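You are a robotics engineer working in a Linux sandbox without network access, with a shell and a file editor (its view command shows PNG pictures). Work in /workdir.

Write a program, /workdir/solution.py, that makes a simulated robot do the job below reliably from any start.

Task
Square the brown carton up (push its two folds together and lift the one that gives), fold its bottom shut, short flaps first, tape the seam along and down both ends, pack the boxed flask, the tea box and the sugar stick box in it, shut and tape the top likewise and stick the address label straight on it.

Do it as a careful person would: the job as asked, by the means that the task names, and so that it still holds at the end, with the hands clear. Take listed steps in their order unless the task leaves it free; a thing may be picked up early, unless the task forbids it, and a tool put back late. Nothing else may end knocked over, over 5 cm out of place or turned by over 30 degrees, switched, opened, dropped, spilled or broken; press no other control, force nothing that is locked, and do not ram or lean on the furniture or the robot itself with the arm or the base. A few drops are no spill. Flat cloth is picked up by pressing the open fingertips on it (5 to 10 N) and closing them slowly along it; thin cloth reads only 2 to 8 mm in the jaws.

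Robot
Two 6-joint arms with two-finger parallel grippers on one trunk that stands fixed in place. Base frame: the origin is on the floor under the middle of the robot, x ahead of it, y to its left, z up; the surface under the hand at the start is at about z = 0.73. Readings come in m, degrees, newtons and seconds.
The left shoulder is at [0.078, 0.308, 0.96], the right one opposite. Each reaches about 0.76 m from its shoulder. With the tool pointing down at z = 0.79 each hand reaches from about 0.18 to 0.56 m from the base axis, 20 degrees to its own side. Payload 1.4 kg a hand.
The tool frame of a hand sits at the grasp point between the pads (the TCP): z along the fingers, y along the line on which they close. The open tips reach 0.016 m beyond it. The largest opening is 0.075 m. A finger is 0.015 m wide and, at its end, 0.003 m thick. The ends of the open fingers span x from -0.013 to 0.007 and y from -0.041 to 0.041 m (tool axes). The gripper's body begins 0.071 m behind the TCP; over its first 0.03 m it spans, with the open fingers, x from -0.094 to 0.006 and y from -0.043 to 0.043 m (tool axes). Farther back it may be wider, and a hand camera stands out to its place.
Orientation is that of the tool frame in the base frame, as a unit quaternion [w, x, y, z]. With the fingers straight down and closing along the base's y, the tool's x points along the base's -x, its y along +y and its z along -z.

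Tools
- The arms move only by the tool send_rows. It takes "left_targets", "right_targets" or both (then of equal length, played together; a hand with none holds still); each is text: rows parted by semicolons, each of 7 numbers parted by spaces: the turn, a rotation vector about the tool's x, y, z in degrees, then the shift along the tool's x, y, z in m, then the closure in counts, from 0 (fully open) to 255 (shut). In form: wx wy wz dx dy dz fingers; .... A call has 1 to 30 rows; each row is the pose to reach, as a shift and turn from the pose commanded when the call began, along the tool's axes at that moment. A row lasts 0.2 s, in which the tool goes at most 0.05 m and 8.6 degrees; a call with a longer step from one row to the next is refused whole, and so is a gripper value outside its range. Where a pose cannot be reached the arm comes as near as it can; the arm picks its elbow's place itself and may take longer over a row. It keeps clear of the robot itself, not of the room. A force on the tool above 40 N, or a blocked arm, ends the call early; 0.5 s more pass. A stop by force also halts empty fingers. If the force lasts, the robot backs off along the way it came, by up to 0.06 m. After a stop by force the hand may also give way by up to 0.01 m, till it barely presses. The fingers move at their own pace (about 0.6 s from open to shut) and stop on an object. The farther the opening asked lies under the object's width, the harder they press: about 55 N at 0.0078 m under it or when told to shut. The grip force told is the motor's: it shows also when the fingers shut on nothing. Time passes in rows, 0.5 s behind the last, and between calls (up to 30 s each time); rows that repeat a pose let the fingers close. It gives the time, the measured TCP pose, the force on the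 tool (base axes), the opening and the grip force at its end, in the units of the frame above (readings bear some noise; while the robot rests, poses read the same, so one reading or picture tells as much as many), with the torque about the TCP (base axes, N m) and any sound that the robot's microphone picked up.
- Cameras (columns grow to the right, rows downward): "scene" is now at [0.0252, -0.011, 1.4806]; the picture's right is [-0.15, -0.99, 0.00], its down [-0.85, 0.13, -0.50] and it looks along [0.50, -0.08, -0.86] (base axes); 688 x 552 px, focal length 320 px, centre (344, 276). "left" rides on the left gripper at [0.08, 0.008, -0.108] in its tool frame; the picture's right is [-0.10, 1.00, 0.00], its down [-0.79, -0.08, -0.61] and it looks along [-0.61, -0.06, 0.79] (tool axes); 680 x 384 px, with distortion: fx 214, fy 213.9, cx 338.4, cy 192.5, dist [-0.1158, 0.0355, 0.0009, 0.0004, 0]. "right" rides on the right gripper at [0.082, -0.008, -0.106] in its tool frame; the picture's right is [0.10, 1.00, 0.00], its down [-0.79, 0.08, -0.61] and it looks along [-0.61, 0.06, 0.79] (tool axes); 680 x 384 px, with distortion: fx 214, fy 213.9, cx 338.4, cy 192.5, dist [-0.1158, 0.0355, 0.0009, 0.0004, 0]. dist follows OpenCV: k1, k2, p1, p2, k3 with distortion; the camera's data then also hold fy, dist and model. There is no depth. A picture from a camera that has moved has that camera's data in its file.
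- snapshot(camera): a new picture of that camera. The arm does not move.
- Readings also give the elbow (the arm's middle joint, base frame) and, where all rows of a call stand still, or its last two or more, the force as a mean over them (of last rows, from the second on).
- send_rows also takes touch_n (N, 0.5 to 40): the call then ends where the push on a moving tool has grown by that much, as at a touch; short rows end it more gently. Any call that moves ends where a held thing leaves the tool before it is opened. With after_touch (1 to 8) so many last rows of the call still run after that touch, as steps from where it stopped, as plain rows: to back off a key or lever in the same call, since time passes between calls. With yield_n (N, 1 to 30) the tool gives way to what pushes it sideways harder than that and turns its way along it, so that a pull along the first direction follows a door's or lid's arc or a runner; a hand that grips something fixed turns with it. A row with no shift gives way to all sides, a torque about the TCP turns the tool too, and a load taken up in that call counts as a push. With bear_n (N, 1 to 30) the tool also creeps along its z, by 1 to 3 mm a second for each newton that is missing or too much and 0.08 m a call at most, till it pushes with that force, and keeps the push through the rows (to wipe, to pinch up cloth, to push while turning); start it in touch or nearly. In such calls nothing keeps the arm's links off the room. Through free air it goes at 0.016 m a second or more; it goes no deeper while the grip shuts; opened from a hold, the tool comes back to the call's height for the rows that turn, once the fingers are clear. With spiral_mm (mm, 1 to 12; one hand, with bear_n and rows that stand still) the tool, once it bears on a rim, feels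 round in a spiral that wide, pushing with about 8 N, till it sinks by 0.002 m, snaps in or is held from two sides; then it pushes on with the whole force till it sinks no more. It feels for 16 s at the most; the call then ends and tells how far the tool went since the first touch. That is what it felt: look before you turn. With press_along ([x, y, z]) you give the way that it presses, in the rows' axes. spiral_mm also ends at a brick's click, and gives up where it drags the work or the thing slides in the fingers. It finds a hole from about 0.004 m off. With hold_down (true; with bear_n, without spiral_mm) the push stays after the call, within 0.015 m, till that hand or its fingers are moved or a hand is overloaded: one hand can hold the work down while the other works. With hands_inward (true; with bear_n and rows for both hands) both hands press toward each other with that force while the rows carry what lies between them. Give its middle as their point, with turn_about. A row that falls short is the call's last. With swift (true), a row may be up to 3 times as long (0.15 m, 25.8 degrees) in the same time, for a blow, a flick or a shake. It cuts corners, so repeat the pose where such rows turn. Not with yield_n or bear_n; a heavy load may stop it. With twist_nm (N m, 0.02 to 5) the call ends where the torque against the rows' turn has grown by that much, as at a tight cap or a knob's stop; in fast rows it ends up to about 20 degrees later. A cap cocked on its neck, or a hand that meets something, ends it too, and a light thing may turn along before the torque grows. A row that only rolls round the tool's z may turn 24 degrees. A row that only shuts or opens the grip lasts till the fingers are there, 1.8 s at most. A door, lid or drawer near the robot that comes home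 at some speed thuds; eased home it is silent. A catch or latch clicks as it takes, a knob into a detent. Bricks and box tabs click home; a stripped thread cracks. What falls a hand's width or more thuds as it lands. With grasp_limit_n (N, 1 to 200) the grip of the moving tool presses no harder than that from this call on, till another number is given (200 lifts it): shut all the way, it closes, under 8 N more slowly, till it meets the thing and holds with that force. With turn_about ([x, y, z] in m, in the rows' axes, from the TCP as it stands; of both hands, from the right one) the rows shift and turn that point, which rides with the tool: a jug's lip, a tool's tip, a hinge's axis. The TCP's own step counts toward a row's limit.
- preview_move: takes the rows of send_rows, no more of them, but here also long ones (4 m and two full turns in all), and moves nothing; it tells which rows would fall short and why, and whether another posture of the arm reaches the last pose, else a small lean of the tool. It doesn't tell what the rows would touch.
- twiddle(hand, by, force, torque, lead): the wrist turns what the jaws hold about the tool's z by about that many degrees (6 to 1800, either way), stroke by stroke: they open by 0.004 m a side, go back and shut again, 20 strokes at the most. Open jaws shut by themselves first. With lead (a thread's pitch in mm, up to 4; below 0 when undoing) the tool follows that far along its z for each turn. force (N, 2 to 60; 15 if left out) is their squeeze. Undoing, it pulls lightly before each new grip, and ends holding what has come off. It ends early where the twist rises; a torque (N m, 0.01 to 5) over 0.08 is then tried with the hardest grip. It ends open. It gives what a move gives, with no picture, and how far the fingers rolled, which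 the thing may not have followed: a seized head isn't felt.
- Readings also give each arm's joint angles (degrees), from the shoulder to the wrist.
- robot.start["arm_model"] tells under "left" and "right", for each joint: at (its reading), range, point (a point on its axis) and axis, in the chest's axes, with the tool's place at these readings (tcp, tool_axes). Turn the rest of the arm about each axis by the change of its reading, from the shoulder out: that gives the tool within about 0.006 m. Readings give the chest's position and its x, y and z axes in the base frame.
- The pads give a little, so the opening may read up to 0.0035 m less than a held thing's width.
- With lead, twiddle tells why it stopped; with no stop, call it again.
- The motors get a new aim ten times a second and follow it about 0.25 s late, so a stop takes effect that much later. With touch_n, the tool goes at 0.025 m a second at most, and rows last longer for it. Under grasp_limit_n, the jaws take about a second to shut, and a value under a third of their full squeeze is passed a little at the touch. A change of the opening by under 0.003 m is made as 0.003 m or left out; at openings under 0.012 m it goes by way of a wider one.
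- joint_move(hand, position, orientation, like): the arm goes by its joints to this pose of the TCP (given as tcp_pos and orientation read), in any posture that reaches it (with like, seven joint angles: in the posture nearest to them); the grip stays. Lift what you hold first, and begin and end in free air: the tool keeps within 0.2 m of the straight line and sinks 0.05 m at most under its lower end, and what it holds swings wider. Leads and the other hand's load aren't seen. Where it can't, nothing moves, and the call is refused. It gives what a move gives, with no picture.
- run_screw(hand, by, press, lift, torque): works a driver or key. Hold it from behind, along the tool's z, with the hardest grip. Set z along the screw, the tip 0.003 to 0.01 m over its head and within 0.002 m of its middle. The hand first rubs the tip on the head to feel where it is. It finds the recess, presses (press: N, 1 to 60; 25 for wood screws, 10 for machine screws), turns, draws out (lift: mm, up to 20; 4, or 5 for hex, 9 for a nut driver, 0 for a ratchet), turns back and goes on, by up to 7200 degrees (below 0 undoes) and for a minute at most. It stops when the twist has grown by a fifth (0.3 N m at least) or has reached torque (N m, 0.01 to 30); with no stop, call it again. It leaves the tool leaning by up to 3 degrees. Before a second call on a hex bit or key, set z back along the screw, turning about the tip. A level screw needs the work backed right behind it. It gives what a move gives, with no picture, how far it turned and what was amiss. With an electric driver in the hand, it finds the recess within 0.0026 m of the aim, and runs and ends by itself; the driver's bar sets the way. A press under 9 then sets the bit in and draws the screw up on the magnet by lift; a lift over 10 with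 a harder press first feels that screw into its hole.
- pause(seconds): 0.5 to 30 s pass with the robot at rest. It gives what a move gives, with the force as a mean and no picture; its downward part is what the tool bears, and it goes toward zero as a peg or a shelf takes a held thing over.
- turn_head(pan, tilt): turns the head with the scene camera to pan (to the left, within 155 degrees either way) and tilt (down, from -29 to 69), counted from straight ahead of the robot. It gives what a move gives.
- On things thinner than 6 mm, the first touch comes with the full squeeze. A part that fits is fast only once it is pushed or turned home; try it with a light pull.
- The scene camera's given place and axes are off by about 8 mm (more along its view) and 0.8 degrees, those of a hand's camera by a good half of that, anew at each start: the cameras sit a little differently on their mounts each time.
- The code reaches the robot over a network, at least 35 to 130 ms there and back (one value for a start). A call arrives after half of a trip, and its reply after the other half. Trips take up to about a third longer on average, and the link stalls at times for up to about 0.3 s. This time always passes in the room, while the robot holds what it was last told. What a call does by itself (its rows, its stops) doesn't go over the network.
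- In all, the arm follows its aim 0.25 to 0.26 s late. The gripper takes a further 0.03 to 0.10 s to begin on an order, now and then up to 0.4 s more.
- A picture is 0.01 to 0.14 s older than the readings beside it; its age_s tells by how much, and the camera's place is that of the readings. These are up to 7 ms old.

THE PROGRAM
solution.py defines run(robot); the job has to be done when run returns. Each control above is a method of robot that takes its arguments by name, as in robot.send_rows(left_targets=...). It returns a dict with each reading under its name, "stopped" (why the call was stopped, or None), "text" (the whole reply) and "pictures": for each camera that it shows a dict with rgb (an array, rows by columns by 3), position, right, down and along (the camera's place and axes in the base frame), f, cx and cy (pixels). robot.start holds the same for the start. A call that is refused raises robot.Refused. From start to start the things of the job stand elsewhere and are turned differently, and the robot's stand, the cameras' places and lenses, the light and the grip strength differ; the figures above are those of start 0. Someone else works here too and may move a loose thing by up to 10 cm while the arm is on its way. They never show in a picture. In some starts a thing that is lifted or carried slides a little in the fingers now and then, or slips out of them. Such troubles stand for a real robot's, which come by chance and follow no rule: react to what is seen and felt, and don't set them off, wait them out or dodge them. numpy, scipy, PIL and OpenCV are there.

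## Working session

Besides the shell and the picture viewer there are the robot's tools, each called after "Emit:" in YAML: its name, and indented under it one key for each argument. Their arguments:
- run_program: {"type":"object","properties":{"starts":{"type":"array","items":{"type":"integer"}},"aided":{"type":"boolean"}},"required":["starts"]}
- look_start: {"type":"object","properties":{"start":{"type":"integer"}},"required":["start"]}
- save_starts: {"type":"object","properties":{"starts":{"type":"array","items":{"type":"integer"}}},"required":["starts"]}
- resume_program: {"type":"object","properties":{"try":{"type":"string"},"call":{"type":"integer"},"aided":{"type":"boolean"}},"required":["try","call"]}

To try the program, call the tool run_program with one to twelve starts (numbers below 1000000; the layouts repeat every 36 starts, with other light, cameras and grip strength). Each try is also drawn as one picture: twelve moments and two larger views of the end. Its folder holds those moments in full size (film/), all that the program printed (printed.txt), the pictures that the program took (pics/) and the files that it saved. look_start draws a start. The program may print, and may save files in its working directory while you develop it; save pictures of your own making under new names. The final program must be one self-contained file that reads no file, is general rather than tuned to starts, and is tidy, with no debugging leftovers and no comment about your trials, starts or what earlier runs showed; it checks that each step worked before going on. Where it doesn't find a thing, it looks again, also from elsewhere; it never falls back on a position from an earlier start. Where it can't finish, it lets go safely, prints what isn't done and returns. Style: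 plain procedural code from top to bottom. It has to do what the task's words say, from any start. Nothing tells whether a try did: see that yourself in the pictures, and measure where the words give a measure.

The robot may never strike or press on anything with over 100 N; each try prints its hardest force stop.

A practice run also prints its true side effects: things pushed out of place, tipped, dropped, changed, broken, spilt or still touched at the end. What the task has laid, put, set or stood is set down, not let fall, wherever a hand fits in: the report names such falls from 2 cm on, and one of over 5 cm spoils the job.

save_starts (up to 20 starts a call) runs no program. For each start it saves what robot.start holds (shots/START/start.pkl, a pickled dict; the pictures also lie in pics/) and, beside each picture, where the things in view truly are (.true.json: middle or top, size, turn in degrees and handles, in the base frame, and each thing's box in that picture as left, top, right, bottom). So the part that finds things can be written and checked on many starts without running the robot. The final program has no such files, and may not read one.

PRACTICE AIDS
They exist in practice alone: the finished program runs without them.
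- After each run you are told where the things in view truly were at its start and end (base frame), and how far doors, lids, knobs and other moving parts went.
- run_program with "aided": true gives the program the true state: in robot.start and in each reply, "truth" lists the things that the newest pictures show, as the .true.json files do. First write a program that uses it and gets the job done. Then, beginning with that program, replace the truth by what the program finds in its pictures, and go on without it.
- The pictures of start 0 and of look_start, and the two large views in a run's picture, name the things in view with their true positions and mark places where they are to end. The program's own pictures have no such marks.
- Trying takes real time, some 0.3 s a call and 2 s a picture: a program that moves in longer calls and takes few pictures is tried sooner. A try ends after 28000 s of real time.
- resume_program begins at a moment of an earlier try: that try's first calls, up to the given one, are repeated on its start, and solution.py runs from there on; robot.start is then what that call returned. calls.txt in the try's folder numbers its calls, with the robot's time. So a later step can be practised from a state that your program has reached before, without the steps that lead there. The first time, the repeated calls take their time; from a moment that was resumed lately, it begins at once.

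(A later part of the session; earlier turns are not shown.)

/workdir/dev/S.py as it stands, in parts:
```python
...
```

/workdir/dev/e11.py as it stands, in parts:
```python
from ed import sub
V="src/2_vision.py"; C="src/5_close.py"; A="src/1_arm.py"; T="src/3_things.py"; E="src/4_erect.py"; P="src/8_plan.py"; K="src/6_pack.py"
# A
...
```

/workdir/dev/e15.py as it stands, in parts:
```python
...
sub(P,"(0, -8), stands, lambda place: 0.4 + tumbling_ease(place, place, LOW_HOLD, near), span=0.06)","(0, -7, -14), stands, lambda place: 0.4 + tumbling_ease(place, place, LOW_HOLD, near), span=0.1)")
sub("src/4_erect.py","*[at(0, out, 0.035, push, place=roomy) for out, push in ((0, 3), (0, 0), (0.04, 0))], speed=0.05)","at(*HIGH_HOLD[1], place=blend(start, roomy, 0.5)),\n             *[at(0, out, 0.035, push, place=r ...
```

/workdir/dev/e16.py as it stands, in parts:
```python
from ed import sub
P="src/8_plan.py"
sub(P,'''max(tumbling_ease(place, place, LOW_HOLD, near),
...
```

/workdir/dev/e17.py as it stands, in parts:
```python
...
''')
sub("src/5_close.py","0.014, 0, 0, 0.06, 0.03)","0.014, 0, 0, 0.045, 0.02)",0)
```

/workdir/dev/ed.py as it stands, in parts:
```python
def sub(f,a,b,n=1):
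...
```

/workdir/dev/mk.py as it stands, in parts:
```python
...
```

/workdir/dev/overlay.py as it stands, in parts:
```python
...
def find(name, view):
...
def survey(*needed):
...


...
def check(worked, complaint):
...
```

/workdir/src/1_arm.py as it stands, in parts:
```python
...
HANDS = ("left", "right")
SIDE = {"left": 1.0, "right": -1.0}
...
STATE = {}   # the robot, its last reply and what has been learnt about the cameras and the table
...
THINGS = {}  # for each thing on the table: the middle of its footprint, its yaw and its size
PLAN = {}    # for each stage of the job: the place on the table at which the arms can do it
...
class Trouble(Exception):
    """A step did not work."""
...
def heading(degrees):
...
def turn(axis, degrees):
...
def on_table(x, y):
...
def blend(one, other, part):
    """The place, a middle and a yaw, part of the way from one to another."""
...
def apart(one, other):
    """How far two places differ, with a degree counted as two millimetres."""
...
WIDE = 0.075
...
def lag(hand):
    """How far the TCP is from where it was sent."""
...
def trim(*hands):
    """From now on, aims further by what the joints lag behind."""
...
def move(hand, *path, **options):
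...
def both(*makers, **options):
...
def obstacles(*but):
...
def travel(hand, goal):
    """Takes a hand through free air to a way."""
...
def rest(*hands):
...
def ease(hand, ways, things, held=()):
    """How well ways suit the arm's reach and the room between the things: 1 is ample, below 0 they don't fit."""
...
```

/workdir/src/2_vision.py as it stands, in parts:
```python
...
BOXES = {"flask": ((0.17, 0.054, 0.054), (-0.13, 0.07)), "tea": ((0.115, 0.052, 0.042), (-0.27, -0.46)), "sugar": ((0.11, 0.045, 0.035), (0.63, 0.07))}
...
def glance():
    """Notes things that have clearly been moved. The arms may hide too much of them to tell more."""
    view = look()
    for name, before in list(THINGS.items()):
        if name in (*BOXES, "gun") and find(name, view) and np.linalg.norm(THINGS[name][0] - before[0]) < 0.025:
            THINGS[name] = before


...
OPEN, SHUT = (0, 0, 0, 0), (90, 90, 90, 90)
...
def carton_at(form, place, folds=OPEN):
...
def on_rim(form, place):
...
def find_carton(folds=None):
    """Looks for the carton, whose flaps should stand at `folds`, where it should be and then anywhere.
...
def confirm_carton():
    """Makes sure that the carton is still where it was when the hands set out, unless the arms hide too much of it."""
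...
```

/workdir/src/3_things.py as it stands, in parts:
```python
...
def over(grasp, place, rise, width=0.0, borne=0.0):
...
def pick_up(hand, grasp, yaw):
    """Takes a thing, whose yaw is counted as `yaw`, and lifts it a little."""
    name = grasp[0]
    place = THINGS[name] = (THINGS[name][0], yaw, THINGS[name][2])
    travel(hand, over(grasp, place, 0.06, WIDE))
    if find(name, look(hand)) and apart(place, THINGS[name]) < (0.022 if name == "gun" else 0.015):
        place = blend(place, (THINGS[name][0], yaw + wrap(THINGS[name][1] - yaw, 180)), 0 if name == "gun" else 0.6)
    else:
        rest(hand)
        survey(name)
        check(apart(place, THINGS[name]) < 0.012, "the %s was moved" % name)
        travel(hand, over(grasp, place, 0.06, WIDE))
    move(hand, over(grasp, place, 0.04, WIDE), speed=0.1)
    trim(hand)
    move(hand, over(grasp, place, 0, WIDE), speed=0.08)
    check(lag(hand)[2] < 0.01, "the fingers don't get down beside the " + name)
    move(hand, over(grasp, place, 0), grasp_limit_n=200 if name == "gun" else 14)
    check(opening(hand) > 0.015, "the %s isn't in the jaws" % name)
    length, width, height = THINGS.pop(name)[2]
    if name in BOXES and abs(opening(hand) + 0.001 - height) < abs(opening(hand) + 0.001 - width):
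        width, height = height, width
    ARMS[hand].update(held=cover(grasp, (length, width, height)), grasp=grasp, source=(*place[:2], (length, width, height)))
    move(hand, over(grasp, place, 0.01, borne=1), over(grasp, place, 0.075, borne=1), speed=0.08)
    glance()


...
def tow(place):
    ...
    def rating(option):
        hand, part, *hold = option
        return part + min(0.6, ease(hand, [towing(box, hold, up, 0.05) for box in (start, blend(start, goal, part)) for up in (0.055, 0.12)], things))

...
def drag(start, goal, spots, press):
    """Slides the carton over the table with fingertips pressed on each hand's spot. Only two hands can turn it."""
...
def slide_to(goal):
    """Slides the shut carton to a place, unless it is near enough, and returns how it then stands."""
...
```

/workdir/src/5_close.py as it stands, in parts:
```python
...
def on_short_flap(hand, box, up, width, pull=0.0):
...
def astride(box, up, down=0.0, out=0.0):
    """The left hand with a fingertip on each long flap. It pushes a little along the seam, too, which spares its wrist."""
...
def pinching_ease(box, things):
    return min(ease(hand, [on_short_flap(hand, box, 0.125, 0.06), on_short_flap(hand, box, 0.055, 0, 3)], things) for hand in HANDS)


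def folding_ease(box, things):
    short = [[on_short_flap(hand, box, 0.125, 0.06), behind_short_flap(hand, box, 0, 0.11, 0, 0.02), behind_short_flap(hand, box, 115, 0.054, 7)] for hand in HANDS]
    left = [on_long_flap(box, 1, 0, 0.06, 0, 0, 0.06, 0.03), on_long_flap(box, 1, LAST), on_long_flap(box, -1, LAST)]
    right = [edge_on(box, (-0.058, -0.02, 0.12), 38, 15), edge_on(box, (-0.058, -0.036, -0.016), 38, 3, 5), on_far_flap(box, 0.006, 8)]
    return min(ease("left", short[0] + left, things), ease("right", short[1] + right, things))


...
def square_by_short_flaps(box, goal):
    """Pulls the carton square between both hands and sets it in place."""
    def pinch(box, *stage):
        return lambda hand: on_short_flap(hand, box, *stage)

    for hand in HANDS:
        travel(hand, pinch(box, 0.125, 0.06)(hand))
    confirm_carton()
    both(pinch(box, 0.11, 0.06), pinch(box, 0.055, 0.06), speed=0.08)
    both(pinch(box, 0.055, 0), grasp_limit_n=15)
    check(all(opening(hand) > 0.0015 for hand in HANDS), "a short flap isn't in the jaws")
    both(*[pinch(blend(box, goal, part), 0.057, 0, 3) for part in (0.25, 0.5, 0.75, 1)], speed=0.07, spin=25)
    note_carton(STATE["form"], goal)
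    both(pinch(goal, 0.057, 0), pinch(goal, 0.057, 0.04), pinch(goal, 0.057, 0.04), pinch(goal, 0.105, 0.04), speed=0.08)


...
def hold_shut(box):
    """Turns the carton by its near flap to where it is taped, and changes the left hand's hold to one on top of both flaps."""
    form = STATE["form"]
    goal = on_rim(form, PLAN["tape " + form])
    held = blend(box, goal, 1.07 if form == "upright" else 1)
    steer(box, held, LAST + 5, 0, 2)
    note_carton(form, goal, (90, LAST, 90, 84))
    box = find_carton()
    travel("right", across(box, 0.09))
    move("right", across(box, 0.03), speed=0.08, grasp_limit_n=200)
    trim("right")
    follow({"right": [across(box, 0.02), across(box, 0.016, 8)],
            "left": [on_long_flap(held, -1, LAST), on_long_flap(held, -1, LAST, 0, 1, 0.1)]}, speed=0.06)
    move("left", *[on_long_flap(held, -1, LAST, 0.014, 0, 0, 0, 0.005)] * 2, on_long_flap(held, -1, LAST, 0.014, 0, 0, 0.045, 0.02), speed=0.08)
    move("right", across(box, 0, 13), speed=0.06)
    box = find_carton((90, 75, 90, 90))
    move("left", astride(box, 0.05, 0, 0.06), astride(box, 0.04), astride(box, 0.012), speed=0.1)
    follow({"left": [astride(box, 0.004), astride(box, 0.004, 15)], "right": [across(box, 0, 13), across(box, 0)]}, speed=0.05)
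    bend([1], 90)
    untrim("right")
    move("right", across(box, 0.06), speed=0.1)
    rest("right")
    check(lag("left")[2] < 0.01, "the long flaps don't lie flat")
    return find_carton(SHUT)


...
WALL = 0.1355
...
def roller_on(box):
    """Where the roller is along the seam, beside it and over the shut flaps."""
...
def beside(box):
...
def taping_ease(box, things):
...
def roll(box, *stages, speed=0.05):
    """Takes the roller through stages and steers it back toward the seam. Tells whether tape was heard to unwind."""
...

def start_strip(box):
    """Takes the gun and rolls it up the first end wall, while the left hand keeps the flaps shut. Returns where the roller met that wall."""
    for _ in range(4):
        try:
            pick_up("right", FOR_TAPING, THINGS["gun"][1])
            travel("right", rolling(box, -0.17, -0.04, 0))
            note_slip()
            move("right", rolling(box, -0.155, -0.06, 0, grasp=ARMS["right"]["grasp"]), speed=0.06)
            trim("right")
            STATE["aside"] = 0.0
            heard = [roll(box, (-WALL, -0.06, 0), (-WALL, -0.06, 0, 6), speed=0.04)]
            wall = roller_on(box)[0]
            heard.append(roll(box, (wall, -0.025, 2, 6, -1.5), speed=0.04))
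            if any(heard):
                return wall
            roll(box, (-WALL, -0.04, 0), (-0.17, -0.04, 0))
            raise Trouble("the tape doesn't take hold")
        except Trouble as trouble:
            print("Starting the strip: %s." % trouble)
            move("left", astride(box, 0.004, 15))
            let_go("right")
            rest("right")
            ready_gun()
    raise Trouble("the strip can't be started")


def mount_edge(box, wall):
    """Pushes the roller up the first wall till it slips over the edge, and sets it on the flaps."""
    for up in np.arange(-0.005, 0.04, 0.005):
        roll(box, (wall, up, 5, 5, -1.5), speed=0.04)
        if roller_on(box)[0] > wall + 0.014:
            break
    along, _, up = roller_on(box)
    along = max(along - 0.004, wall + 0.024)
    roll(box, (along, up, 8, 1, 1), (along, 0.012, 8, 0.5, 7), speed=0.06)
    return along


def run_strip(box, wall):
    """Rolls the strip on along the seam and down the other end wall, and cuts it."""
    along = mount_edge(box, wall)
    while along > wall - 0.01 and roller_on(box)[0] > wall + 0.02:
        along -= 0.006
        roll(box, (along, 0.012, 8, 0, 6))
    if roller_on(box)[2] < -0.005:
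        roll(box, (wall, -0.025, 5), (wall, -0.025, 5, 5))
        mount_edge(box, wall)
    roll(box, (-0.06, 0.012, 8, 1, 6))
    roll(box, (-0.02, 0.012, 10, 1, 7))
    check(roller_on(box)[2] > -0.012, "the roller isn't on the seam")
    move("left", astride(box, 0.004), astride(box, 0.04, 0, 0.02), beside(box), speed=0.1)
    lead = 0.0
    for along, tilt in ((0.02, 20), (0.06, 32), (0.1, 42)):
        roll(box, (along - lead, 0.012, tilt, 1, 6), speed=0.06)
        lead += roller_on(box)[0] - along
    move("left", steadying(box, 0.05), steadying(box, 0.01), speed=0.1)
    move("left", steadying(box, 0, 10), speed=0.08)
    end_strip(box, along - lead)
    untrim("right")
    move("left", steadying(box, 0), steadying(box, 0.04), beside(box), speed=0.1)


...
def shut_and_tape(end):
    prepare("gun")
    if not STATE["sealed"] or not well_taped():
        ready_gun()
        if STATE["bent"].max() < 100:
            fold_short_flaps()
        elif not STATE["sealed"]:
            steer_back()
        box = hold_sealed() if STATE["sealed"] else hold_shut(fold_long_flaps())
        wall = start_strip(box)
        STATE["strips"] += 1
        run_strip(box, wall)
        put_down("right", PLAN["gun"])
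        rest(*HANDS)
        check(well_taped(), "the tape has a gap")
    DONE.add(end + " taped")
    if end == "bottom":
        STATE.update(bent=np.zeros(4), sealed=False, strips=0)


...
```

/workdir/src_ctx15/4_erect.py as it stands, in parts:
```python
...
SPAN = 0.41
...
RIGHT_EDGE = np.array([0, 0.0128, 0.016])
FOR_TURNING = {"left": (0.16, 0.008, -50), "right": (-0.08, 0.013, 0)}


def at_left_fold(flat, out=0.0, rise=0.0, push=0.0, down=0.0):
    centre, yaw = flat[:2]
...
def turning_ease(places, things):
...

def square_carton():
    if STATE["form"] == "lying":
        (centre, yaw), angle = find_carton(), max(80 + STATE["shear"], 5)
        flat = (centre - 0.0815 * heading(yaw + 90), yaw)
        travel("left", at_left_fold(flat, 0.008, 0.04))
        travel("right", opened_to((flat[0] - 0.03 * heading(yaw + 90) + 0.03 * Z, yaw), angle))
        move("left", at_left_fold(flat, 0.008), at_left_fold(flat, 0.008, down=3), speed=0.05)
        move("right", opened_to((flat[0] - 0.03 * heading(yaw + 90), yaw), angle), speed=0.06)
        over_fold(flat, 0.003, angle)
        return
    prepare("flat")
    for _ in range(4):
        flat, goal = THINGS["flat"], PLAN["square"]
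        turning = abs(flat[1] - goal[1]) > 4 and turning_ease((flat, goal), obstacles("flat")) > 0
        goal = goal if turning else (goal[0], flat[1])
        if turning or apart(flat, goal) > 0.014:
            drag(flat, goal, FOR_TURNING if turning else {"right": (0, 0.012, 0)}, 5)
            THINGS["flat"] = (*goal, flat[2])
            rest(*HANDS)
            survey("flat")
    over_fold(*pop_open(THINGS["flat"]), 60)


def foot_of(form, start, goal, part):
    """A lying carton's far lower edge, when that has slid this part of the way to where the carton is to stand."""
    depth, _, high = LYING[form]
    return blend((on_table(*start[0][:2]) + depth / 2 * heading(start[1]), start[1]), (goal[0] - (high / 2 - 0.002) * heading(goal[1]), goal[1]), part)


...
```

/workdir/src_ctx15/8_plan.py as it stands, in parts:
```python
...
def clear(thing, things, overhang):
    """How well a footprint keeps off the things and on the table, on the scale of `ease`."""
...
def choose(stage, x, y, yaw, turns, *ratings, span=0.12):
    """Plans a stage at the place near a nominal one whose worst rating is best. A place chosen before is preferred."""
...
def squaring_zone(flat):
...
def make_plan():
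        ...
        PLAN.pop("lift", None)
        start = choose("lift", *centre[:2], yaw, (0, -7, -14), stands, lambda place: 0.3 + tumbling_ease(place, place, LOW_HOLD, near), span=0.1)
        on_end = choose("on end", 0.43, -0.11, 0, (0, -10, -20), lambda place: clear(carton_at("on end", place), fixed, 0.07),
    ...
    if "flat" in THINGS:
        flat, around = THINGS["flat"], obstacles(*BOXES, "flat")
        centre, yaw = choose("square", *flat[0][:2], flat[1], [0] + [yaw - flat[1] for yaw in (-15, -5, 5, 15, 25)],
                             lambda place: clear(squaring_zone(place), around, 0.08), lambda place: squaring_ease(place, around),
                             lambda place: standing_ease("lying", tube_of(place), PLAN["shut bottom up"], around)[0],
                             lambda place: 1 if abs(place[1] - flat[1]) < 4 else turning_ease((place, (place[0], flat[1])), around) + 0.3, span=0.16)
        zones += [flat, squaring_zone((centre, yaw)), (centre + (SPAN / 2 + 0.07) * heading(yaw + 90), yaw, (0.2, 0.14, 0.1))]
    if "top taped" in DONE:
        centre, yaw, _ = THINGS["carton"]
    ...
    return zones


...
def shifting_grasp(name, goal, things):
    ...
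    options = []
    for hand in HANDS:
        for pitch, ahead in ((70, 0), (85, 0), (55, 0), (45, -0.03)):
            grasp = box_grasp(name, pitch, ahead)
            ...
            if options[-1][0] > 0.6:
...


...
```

```bash
cd /workdir; sed -n 260,312p src/2_vision.py; cat dev/dry.py | head -80; python3 dev/ts.py 110 | tail -25
```

```text
    for attitude in ATTITUDES:
        middle, axes = gun_frame((0, 0, 0), *attitude)
        *parts, plate, tail = [middle - TABLE * Z + part @ axes.T for part in (*GUN, SIDE_PLATE, block((-0.106, -0.018, 0), (0.06, 0.008, 0.012)))]
        for spot in blobs(view, red, TABLE + tail[:, 2].mean(), 4):
            guesses = [(*(spot - (turn(Z, yaw) @ tail.mean(0))[:2]), yaw) for yaw in range(0, 360, 10)]
            x = max(guesses, key=lambda guess: np.fmax(warm[outline(view, posed(parts, *guess)) > 0], -0.1).sum())
            for _ in range(3):
                middle, axes = gun_frame(x, *attitude)
                covered = cv2.dilate(outline(view, posed([plate], *x)), np.ones((5, 5))) * ((view["position"] - middle) @ axes[:, 2] < 0)
                x, match = locate(view, lambda x: posed(parts, *x), np.where((covered > 0) & (warm < 0), np.nan, warm), [x], (0.02, 0.02, 12))
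                bar = outline(view, posed([tail], *x)) * ~view["hidden"]
                found.append((x, match - 0.4 * share(warm > 0, covered) - 0.3 * share(~red, bar), attitude))
    return max(found, key=lambda option: option[1])


def find(name, view):
    """Looks for a thing near where it was, then anywhere on the table, and notes its place. Returns how well it is seen, or 0."""
    parts, evidence, size, yaws = shape(name, view)

    def near(guesses):
        return (*locate(view, lambda x: posed(parts, *x), evidence, guesses, (0.02, 0.02, 12)), ON_PLATE) if guesses else (None, 0, ON_PLATE)

    found = [near([(*THINGS[name][0][:2], THINGS[name][1])] if name in THINGS else [])]
    if name == "gun" and found[0][1] < 0.78:
        found.append(locate_gun(view, evidence))
    if max(match for _, match, _ in found) < 0.6:
        found.append(near([(*spot, yaw) for spot in blobs(view, evidence, TABLE + size[2] / 2) for yaw in yaws]))
    x, match, attitude = max(found, key=lambda option: option[1])
    if match < 0.5:
        return 0
    THINGS[name] = (on_table(*x[:2]), wrap(x[2]), (0.307, 0.125, 0.15) if attitude[0] % 180 else size)
    if name == "gun":
        STATE["attitude"] = attitude
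    return match


def find_edges(view):
    """The x of the table's near edge and the y of its left edge."""
    blue = ((distance(view, (0, 0)) < 0.07) & (view["colour"][..., 2] > -0.45)).astype(np.uint8)
    _, labels, stats, _ = cv2.connectedComponentsWithStats(cv2.morphologyEx(blue, cv2.MORPH_OPEN, np.ones((3, 3))))
    areas = np.r_[0, stats[1:, cv2.CC_STAT_AREA]]
    spots = on_level(view, np.argwhere(areas[labels] > 0.15 * areas.max())[:, ::-1], TABLE)
    STATE["edges"] = np.percentile(spots[:, 0], 0.5), np.percentile(spots[:, 1], 99.7)


def survey(*needed):
    """Notes anew where the needed things are; where one isn't seen, looks again with the hands aside and the head turned."""
    for pan in (None, -10, 15, -35):
        if pan is not None:
            rest(*[hand for hand in HANDS if not ARMS[hand]["held"] and not ARMS[hand]["way"][3].any()])
            STATE["robot"].turn_head(pan=pan, tilt=62)
        view = look()
        needed = [name for name in needed if not find(name, view)]
"""dry run on layouts: python dry.py starts..."""
from S import *
import sys,time,traceback
from multiprocessing import Pool
L=pickle.load(open("layouts.pkl","rb"))
import os; VERB=os.environ.get('V')
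def one(s):
    N=mod(); last=pickle.load(open(f'../shots/{s}/start.pkl','rb')); out=[]; worst={}
    class R:
        Refused=RuntimeError; start=last
        def send_rows(s,**k): return dict(last,stopped=None,text="",heard="rip")
        def turn_head(s,**k): pass
    N.begin(R()); N.THINGS.clear(); N.THINGS.update(L[s][1]); N.STATE["edges"]=L[s][0]; N.STATE["shear"]=0; N.STATE["attitude"]=N.ON_PLATE; N.STATE["gun place"]=N.THINGS["gun"]
    N.read_pose=lambda h:N.ARMS[h]["way"][:2]; N.DONE.add("bearings"); N.confirm_carton=N.glance=N.recognise_carton=lambda:None; N.bare_length=lambda *a:0; N.settle=lambda h:None; N.note_slip=lambda:None
    N.opening=lambda h:max(N.ARMS[h]["way"][2],.022 if N.ARMS[h]["held"] else .001)
    N.look=lambda c="scene":None; N.find=lambda n,v:True; N.survey=lambda *a:None; N.check=lambda a,b:None
    N.find_label=lambda v,g,z:(g,1)
    def fc(folds=None,loose=4):
        N.note_carton(N.STATE["form"],N.THINGS["carton"],N.STATE["folds"] if folds is None else folds); return N.on_rim(N.STATE["form"],N.THINGS["carton"])
    N.find_carton=fc; po=N.point_of
    def point_of(h,spot):
        w=N.ARMS[h]["way"][3][:3]; return po(h,spot)+(w*.003 if np.linalg.norm(w)>12 else 0)
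    ro=N.roller_on
    def roller_on(box):
        a,s,u=ro(box); return a+.03*(a<-.13 and u>-.006),s,u-.03*(a>.125)
    N.roller_on=roller_on
    N.point_of=point_of; fo=N.follow; moves=[]
    def where():
        f=sys._getframe(2)
        while f.f_code.co_name in("move","both","travel","rest","roll","set_grip"): f=f.f_back
        return "%s:%d"%(f.f_code.co_name,f.f_lineno)
    def follow(paths,**k):
        at=where()
        def note(kind,v,limit):
            if v<limit: key=(at.split(":")[0],kind); worst[key]=min(worst.get(key,(9e9,)),(round(v),at.split(":")[1]))
        for h,path in paths.items():
            for p,Rr,w,wr in path:
                q,m=N.inverse(h,p,Rr)
                if m<-5 and VERB: print(at,h,p.round(2),q.round(),round(m))
                note(h[0]+"reach",min(m,N.spare(h,q+N.wind_up(h,q,wr))),1)
                b=N.body(h,q,N.ARMS[h]["way"][2] if w is None else w,N.ARMS[h]["held"])
                note(h[0]+"trunk",1000*N.room(*b,[]),0); trunk,N.TRUNK=N.TRUNK,[]
                for n in N.THINGS:
                    if n in("carton","flat") or (at.split(":")[0] in("pick_up","put_down") and N.gap(N.THINGS[n],(p,0,(0.01,0.01)))<.03): continue
                    note(h[0]+"hits "+n,1000*N.room(*b,N.obstacles(*[o for o in N.THINGS if o!=n])[:None if n=="leaflet" else 1]),0)
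                N.TRUNK=trunk
        if at.startswith("put_down") and k.get("speed")==.05: moves.append(N.ARMS[list(paths)[0]]["grasp"][0][0]+list(paths)[0][0].upper())
        fo(paths,**k)
    N.follow=follow; t=time.time(); N.rest(*N.HANDS)
    for name,step,_ in N.STEPS[1:]:
        N.STATE["scores"]={}
        try: step()
        except N.Trouble as e: out.append("TROUBLE %s: %s"%(name,e)); break
        if name.startswith("squar"): out.append("plan "+" ".join("%s%d"%(k[:2]+k[5:6],round(10*v)) for k,v in N.STATE["scores"].items() if v<.55)+"".join(" %s(%d %d %d)"%(k[:2],*N.PLAN[k][0][:2]*100,N.PLAN[k][1]) for k in("square","shut bottom up","tape bottom up","on end","pack")))
        if name.startswith("stick"): out.append("lab %.1f"%N.STATE["scores"]["label"])
    return "%d %ds %s "%(s,time.time()-t,"".join(moves))+"; ".join(out)+" "+"; ".join("%s:%s %s %d"%(k[0],v[1],k[1],v[0]) for k,v in worst.items())
if __name__=="__main__":
    for r in Pool(2).imap(one,map(int,sys.argv[1:])): print(r,flush=True)
110_start12 219 yaw 59 wall [-137, -138] (0 0 0) edge 109 last [116] (-12 -4 3) [('end', 113, -52)] [0, 2]
110_start21 343 yaw 61 wall [-135, -134] (0 0 0) edge 107 last [121] (-11 -0 2) [('mou', -46, 1), ('end', 116, -56)] [0, 0]
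110_start23 181 yaw 59 wall [-128, -126] (11 3 2) edge 134 last [122] (-31 -8 6) [('mou', -42, 6), ('end', 114, -52)] [0, 0]
110_start23 380 yaw 54 wall [-138, -139] (0 0 0) edge 107 last [122] (0 0 0) [('mou', -58, 3), ('end', 122, -64), ('end', 127, -53)] [0, 0]
110_start24 180 yaw 60 wall [-112, -98] (35 1 2) edge 168 last [126] (-56 -4 9) [('end', 126, -41)] [30, 0]
110_start26 182 yaw 60 wall [-105, -77] (57 5 4) edge 177 last [] (0 0 0) [('run', -88, -21), ('end', 162, 42)] [26, 0]
110_start26 281 yaw 64 wall [-131, -131] (0 0 0) edge 125 last [122] (-19 -2 2) [('end', 117, -52)] [0, 0]
110_start26 563 yaw 58 wall [-133, -134] (0 0 0) edge 128 last [127] (0 0 0) [('mou', -55, 3), ('end', 128, -65), ('end', 131, -53)] [0, 0]
110_start27 205 yaw 60 wall [-135, -136] (-0 -4 0) edge 108 last [124] (-17 -1 2) [('run', -68, 3), ('end', 116, -56)] [0, 0]
110_start27 402 yaw 56 wall [-140, -141] (0 0 0) edge 115 last [119] (0 0 0) [('end', 119, -65), ('end', 126, -57)] [0, 0]
110_start28 196 yaw 61 wall [-137, -135] (-0 -4 0) edge 107 last [116] (-16 -2 3) [('mou', -72, 2), ('end', 113, -56)] [0, 0]
110_start28 403 yaw 56 wall [-141, -142] (0 0 0) edge 107 last [119] (0 0 0) [('end', 119, -61), ('end', 126, -58)] [0, 2]
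110_start29 201 yaw 60 wall [-132, -131] (2 2 0) edge 108 last [123] (-12 -0 2) [('end', 119, -54)] [0, 0]
110_start31 223 yaw 61 wall [-128, -127] (3 -1 0) edge 142 last [123] (-28 -2 5) [('end', 114, -49)] [0, 0]
110_start33 405 yaw 60 wall [-127, -127] (1 -0 0) edge 107 last [120] (-17 -0 3) [('mou', -82, 3), ('end', 116, -55)] [0, 0]
```

```bash
cd /workdir; cp -r src src_ctx16; cd dev; cat > /tmp/e1.py <<'EOF'
from ed import sub
import os
os.chdir("/workdir")
f="src/5_close.py"
sub(f,'''def start_strip(box):
    """Takes the gun and rolls it up the first end wall, while the left hand keeps the flaps shut. Returns where the roller met that wall."""
''','''def meet_wall(box):
    """Presses the roller on the first end wall, no harder than the carton bears, and rolls it up a little.
    Returns where that wall is, and the push."""
    heard = [roll(box, (-WALL, -0.06, 0), speed=0.04)]
    for push in (4, 5, 6):
        heard.append(roll(box, (-WALL, -0.06, 0, push), speed=0.04))
        wall = roller_on(box)[0]
        if wall > 0.01 - WALL:
            push -= 120 * (wall + WALL)
            break
    heard.append(roll(box, (wall, -0.025, 2, max(push, 3), -1.5), speed=0.04))
    if not any(heard):
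        roll(box, (-WALL, -0.04, 0), (-0.17, -0.04, 0))
        raise Trouble("the tape doesn't take hold")
    return roller_on(box)[0], np.clip(push, 3, 5)


def start_strip(box):
    """Takes the gun and sets it on the first end wall, while the left hand keeps the flaps shut."""
''')
sub(f,'''            heard = [roll(box, (-WALL, -0.06, 0), (-WALL, -0.06, 0, 6), speed=0.04)]
            wall = roller_on(box)[0]
            heard.append(roll(box, (wall, -0.025, 2, 6, -1.5), speed=0.04))
            if any(heard):
                return wall
            roll(box, (-WALL, -0.04, 0), (-0.17, -0.04, 0))
            raise Trouble("the tape doesn't take hold")
''','''            return meet_wall(box)
''')
sub(f,'''def mount_edge(box, wall):''','''def mount_edge(box, wall, push):''')
sub(f,'''roll(box, (wall, up, 5, 5, -1.5), speed=0.04)''','''roll(box, (wall, up, 5, push, -1.5), speed=0.04)''')
sub(f,'''def run_strip(box, wall):''','''def run_strip(box, wall, push):''')
sub(f,'''    along = mount_edge(box, wall)
''','''    along = mount_edge(box, wall, push)
''')
sub(f,'''        roll(box, (wall, -0.025, 5), (wall, -0.025, 5, 5))
        mount_edge(box, wall)
    roll(box, (-0.06, 0.012, 8, 1, 6))
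    roll(box, (-0.02, 0.012, 10, 1, 7))
    check(roller_on(box)[2] > -0.012, "the roller isn't on the seam")
    move("left", astride(box, 0.004), astride(box, 0.04, 0, 0.02), beside(box), speed=0.1)
    lead = 0.0
''','''        roll(box, (wall, -0.025, 5), (wall, -0.025, 5, push))
        mount_edge(box, wall, push)
    roll(box, (-0.06, 0.012, 8, 1, 6))
    roll(box, (-0.02, 0.012, 10, 1, 7))
    check(roller_on(box)[2] > -0.012, "the roller isn't on the seam")
    move("left", astride(box, 0.004), astride(box, 0.04, 0, 0.02), beside(box), speed=0.1)
    box, lead = (box[0] + max(wall + WALL - 0.005, 0) * heading(box[1] + 90), box[1]), 0.0
''')
sub(f,'''        wall = start_strip(box)
        STATE["strips"] += 1
        run_strip(box, wall)
''','''        wall, push = start_strip(box)
        STATE["strips"] += 1
        run_strip(box, wall, push)
''')
sub(f,'''    form = STATE["form"]
    box = slide_to(PLAN["tape " + form])
''','''    form, yaw, things = STATE["form"], find_carton(SHUT)[1], obstacles("carton", "gun")
    PLAN.pop("tape again", None)
    box = slide_to(choose("tape again", *PLAN["tape " + form][0][:2], yaw, (0,), lambda place: clear(carton_at(form, place), things, 0.07),
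                          lambda place: taping_ease(on_rim(form, place), things)))
''')
sub(f,'''        travel(hand, pinch(box, 0.125, 0.06)(hand))
    confirm_carton()
    both(pinch(box, 0.11, 0.06), pinch(box, 0.055, 0.06), speed=0.08)
''','''        travel(hand, pinch(box, 0.125, WIDE)(hand))
    confirm_carton()
    both(pinch(box, 0.11, WIDE), pinch(box, 0.055, WIDE), speed=0.08)
    for hand, inward in product(HANDS, (0.02, -0.02)):
        if lag(hand)[2] > 0.018:
            shifted = box[0] - SIDE[hand] * inward * heading(box[1] + 90), box[1]
            move(hand, *[pinch(place, up, WIDE)(hand) for place, up in ((box, 0.11), (shifted, 0.11), (shifted, 0.055))], speed=0.08)
''')
sub(f,'''[on_short_flap(hand, box, 0.125, 0.06), on_short_flap(hand, box, 0.055, 0, 3)]''','''[on_short_flap(hand, box, 0.125, WIDE), on_short_flap(hand, box, 0.055, 0, 3)]''')
sub(f,'''short = [[on_short_flap(hand, box, 0.125, 0.06),''','''short = [[on_short_flap(hand, box, 0.125, WIDE),''')

f="src/3_things.py"
sub(f,'''    check(lag(hand)[2] < 0.01, "the fingers don't get down beside the " + name)
''','''    if lag(hand)[2] > 0.006:
        trim(hand)
        move(hand, over(grasp, place, 0, WIDE), speed=0.08)
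    check(lag(hand)[2] < 0.01, "the fingers don't get down beside the " + name)
''')
sub(f,'''        return part + min(0.6, ease(hand,''','''        return part + 0.2 * (hold[0] % 2) + min(0.6, ease(hand,''')

f="src/2_vision.py"
sub(f,'''        if name in (*BOXES, "gun") and find(name, view) and np.linalg.norm(THINGS[name][0] - before[0]) < 0.025:
            THINGS[name] = before
''','''        if name in (*BOXES, "gun") and (find(name, view) < 0.68 or np.linalg.norm(THINGS[name][0] - before[0]) < 0.025):
            THINGS[name] = before
''')

f="src/4_erect.py"
sub(f,'''def square_carton():
''','''def slide_flat(goal, spots):
    flat = THINGS["flat"]
    if apart(flat, goal) > 0.014:
        drag(flat, goal, spots, 5)
        THINGS["flat"] = (*goal, flat[2])
        rest(*HANDS)
        survey("flat")


def place_flat():
    """Slides the flat carton to where it is squared, if need be by way of a place where both hands reach it to turn it."""
    (centre, yaw), roomy = PLAN["square"], PLAN["turn"][0]
    for _ in range(3):
        flat = THINGS["flat"]
        if abs(flat[1] - yaw) > 5:
            goals = [(spot, yaw) for spot in (centre, roomy) if turning_ease((flat, (spot, yaw)), obstacles("flat")) > -0.1]
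            slide_flat(*((goals[0], FOR_TURNING) if goals else ((roomy, flat[1]), FOR_SLIDING)))
    for _ in range(3):
        slide_flat((centre, THINGS["flat"][1]), FOR_SLIDING)


def square_carton():
''')
sub(f,'''    for _ in range(4):
        flat, goal = THINGS["flat"], PLAN["square"]
        turning = abs(flat[1] - goal[1]) > 4 and turning_ease((flat, goal), obstacles("flat")) > 0
        goal = goal if turning else (goal[0], flat[1])
        if turning or apart(flat, goal) > 0.014:
            drag(flat, goal, FOR_TURNING if turning else {"right": (0, 0.012, 0)}, 5)
            THINGS["flat"] = (*goal, flat[2])
            rest(*HANDS)
            survey("flat")
''','''    place_flat()
''')
sub(f,'''FOR_TURNING = {"left": (0.16, 0.008, -50), "right": (-0.08, 0.013, 0)}
''','''FOR_TURNING = {"left": (0.16, 0.008, -50), "right": (-0.08, 0.013, 0)}
FOR_SLIDING = {"right": (0, 0.012, 0)}
SKID = {"lying": (0.018, -0.01, 0), "on end": (-0.014, 0, 0)}  # how far a carton slides, ahead and to the left, as it comes to stand
''')
sub(f,'''    return blend((on_table(*start[0][:2]) + depth / 2 * heading(start[1]), start[1]), (goal[0] - (high / 2 - 0.002) * heading(goal[1]), goal[1]), part)
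''','''    foot = goal[0] - turn(Z, goal[1]) @ (SKID[form] + (high / 2 - 0.002) * X)
    return blend((on_table(*start[0][:2]) + depth / 2 * heading(start[1]), start[1]), (foot, goal[1]), part)
''')

f="src/8_plan.py"
sub(f,'''                             lambda place: 1 if abs(place[1] - flat[1]) < 4 else turning_ease((place, (place[0], flat[1])), around) + 0.3, span=0.16)
        zones += [flat, squaring_zone((centre, yaw)), (centre + (SPAN / 2 + 0.07) * heading(yaw + 90), yaw, (0.2, 0.14, 0.1))]
''','''                             lambda place: 1 if abs(place[1] - flat[1]) < 5 else max(turnable(place[0], place[1]), 0.2), span=0.16)
        spot = choose("turn", *centre[:2], yaw, (0,), lambda place: clear((*place, flat[2]), around, 0.16), lambda place: turnable(*place))[0]
        zones += [flat, squaring_zone((centre, yaw)), (centre + (SPAN / 2 + 0.07) * heading(yaw + 90), yaw, (0.2, 0.14, 0.1))]
        if abs(yaw - flat[1]) > 5 and turning_ease((flat, (centre, yaw)), around) < 0:
            zones += [(spot, turned, flat[2]) for turned in (flat[1], yaw)]
''')
sub(f,'''        flat, around = THINGS["flat"], obstacles(*BOXES, "flat")
''','''        flat, around = THINGS["flat"], obstacles(*BOXES, "flat")

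        def turnable(spot, yaw):
            return turning_ease(((spot, flat[1]), (spot, yaw)), around) + 0.3

''')
sub(f,'''max(turnable(place[0], place[1]), 0.2)''','''max(turnable(*place), 0.2)''')
sub(f,'''((70, 0), (85, 0), (55, 0), (45, -0.03))''','''((70, 0), (85, 0), (55, 0), (45, -0.03), (40, -0.04))''')
EOF
python3 /tmp/e1.py 2>&1 || PYTHONPATH=. python3 /tmp/e1.py; cat ed.py; grep -n "wall\|start_strip\|mount_edge" overlay.py ts.py | head
```

```text
Traceback (most recent call last):
  File "/tmp/e1.py", line 1, in <module>
    from ed import sub
ModuleNotFoundError: No module named 'ed'
def sub(f,a,b,n=1):
    f="/workdir/"+f; s=open(f).read(); assert s.count(a)>=1,(f,a); assert n==0 or s.count(a)==1,("ambiguous",f,a); open(f,'w').write(s.replace(a,b))
overlay.py:68:        if "now" in t and n not in ("back wall", "right wall") and t["call"] == DBG["calls"]:
ts.py:12:        if ro and f=="start_strip": cur["s"].append(eval(ro[1])[0])
ts.py:24:        print(d.split("/")[-1],o["call"],"yaw %.0f"%((o["C0"][1]+90)%180),"wall",o["s"],dl(o["C0"],o.get("C1")),"edge",top[-1:] and max([e[0] for e in o["e"][:len(top)+1] if e[2]>-8] or [0]),"last",[e[0] for e in low[1:2]],dl(o.get("C1"),o.get("C2")),o.get("snap"),o.get("bare",[])[:2])
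```

```bash
cd /workdir/dev; export OMP_NUM_THREADS=1 OPENBLAS_NUM_THREADS=1; sed -i 's/if ro and f=="start_strip"/if ro and f in("start_strip","meet_wall")/' ts.py
timeout 570 python3 dry.py 35 21 24 12 0 4 11 13 19 33
```

```text
35 14s fLsLtLgRgRgRgR plan sqe2 sq(43 -29 -15) sh(43 -12 5) ta(46 -14 60) on(41 -10 0) pa(40 -5 35); lab 0.8 
21 29s tLfLsRgRgRgRgR plan pa-5 sq(46 -18 6) sh(43 -12 5) ta(46 -14 60) on(41 -10 0) pa(42 -3 35); lab 0.8 pick_up:1030 rhits feeder -7
24 9s sLfLtLgRgRgRgR plan pa3 sq(44 -17 10) sh(43 -12 5) ta(46 -14 60) on(41 -10 0) pa(40 -5 35); lab 0.8 
12 11s sLfLtLgRgRgRgR plan pa-1 sq(40 -20 5) sh(43 -12 5) ta(46 -14 60) on(39 -12 0) pa(40 -5 35); lab 0.8 
0 11s sLfLtLgRgRgRgR plan pa0 sq(39 -24 5) sh(43 -12 5) ta(46 -14 60) on(39 -14 0) pa(40 -5 35); lab 0.8 
4 10s sLfLtLgRgRgRgR plan pa0 sq(39 -33 -15) sh(43 -12 5) ta(46 -14 60) on(41 -10 0) pa(40 -5 35); lab 0.3 pick_up:1030 lhits sugar -1
11 33s sLfLgRgRgRgR plan tau3 li3 pa2 sq(41 -14 15) sh(43 -12 5) ta(44 -17 60) on(35 -12 0) pa(40 -5 35); lab 0.8 
13 14s sLtLfLgRgRgRgR plan sqe4 pa1 sq(37 -20 15) sh(37 -14 5) ta(46 -14 60) on(31 -14 0) pa(38 -5 35); lab 0.8 
19 12s sLfLtLgRgRgRgR plan sqe5 pa0 sq(39 -26 2) sh(43 -12 5) ta(46 -14 60) on(35 -14 0) pa(40 -5 35); lab 0.7 
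33 11s sLfLtLgRgRgRgR plan sqe2 pa0 sq(42 -25 5) sh(43 -12 5) ta(46 -14 60) on(41 -12 0) pa(40 -5 35); lab 0.8 
```

```bash
cd /workdir; python3 dev/mk.py tries=5; python3 -c "import ast;ast.parse(open('solution.py').read())"
```

```text
(no output)
```

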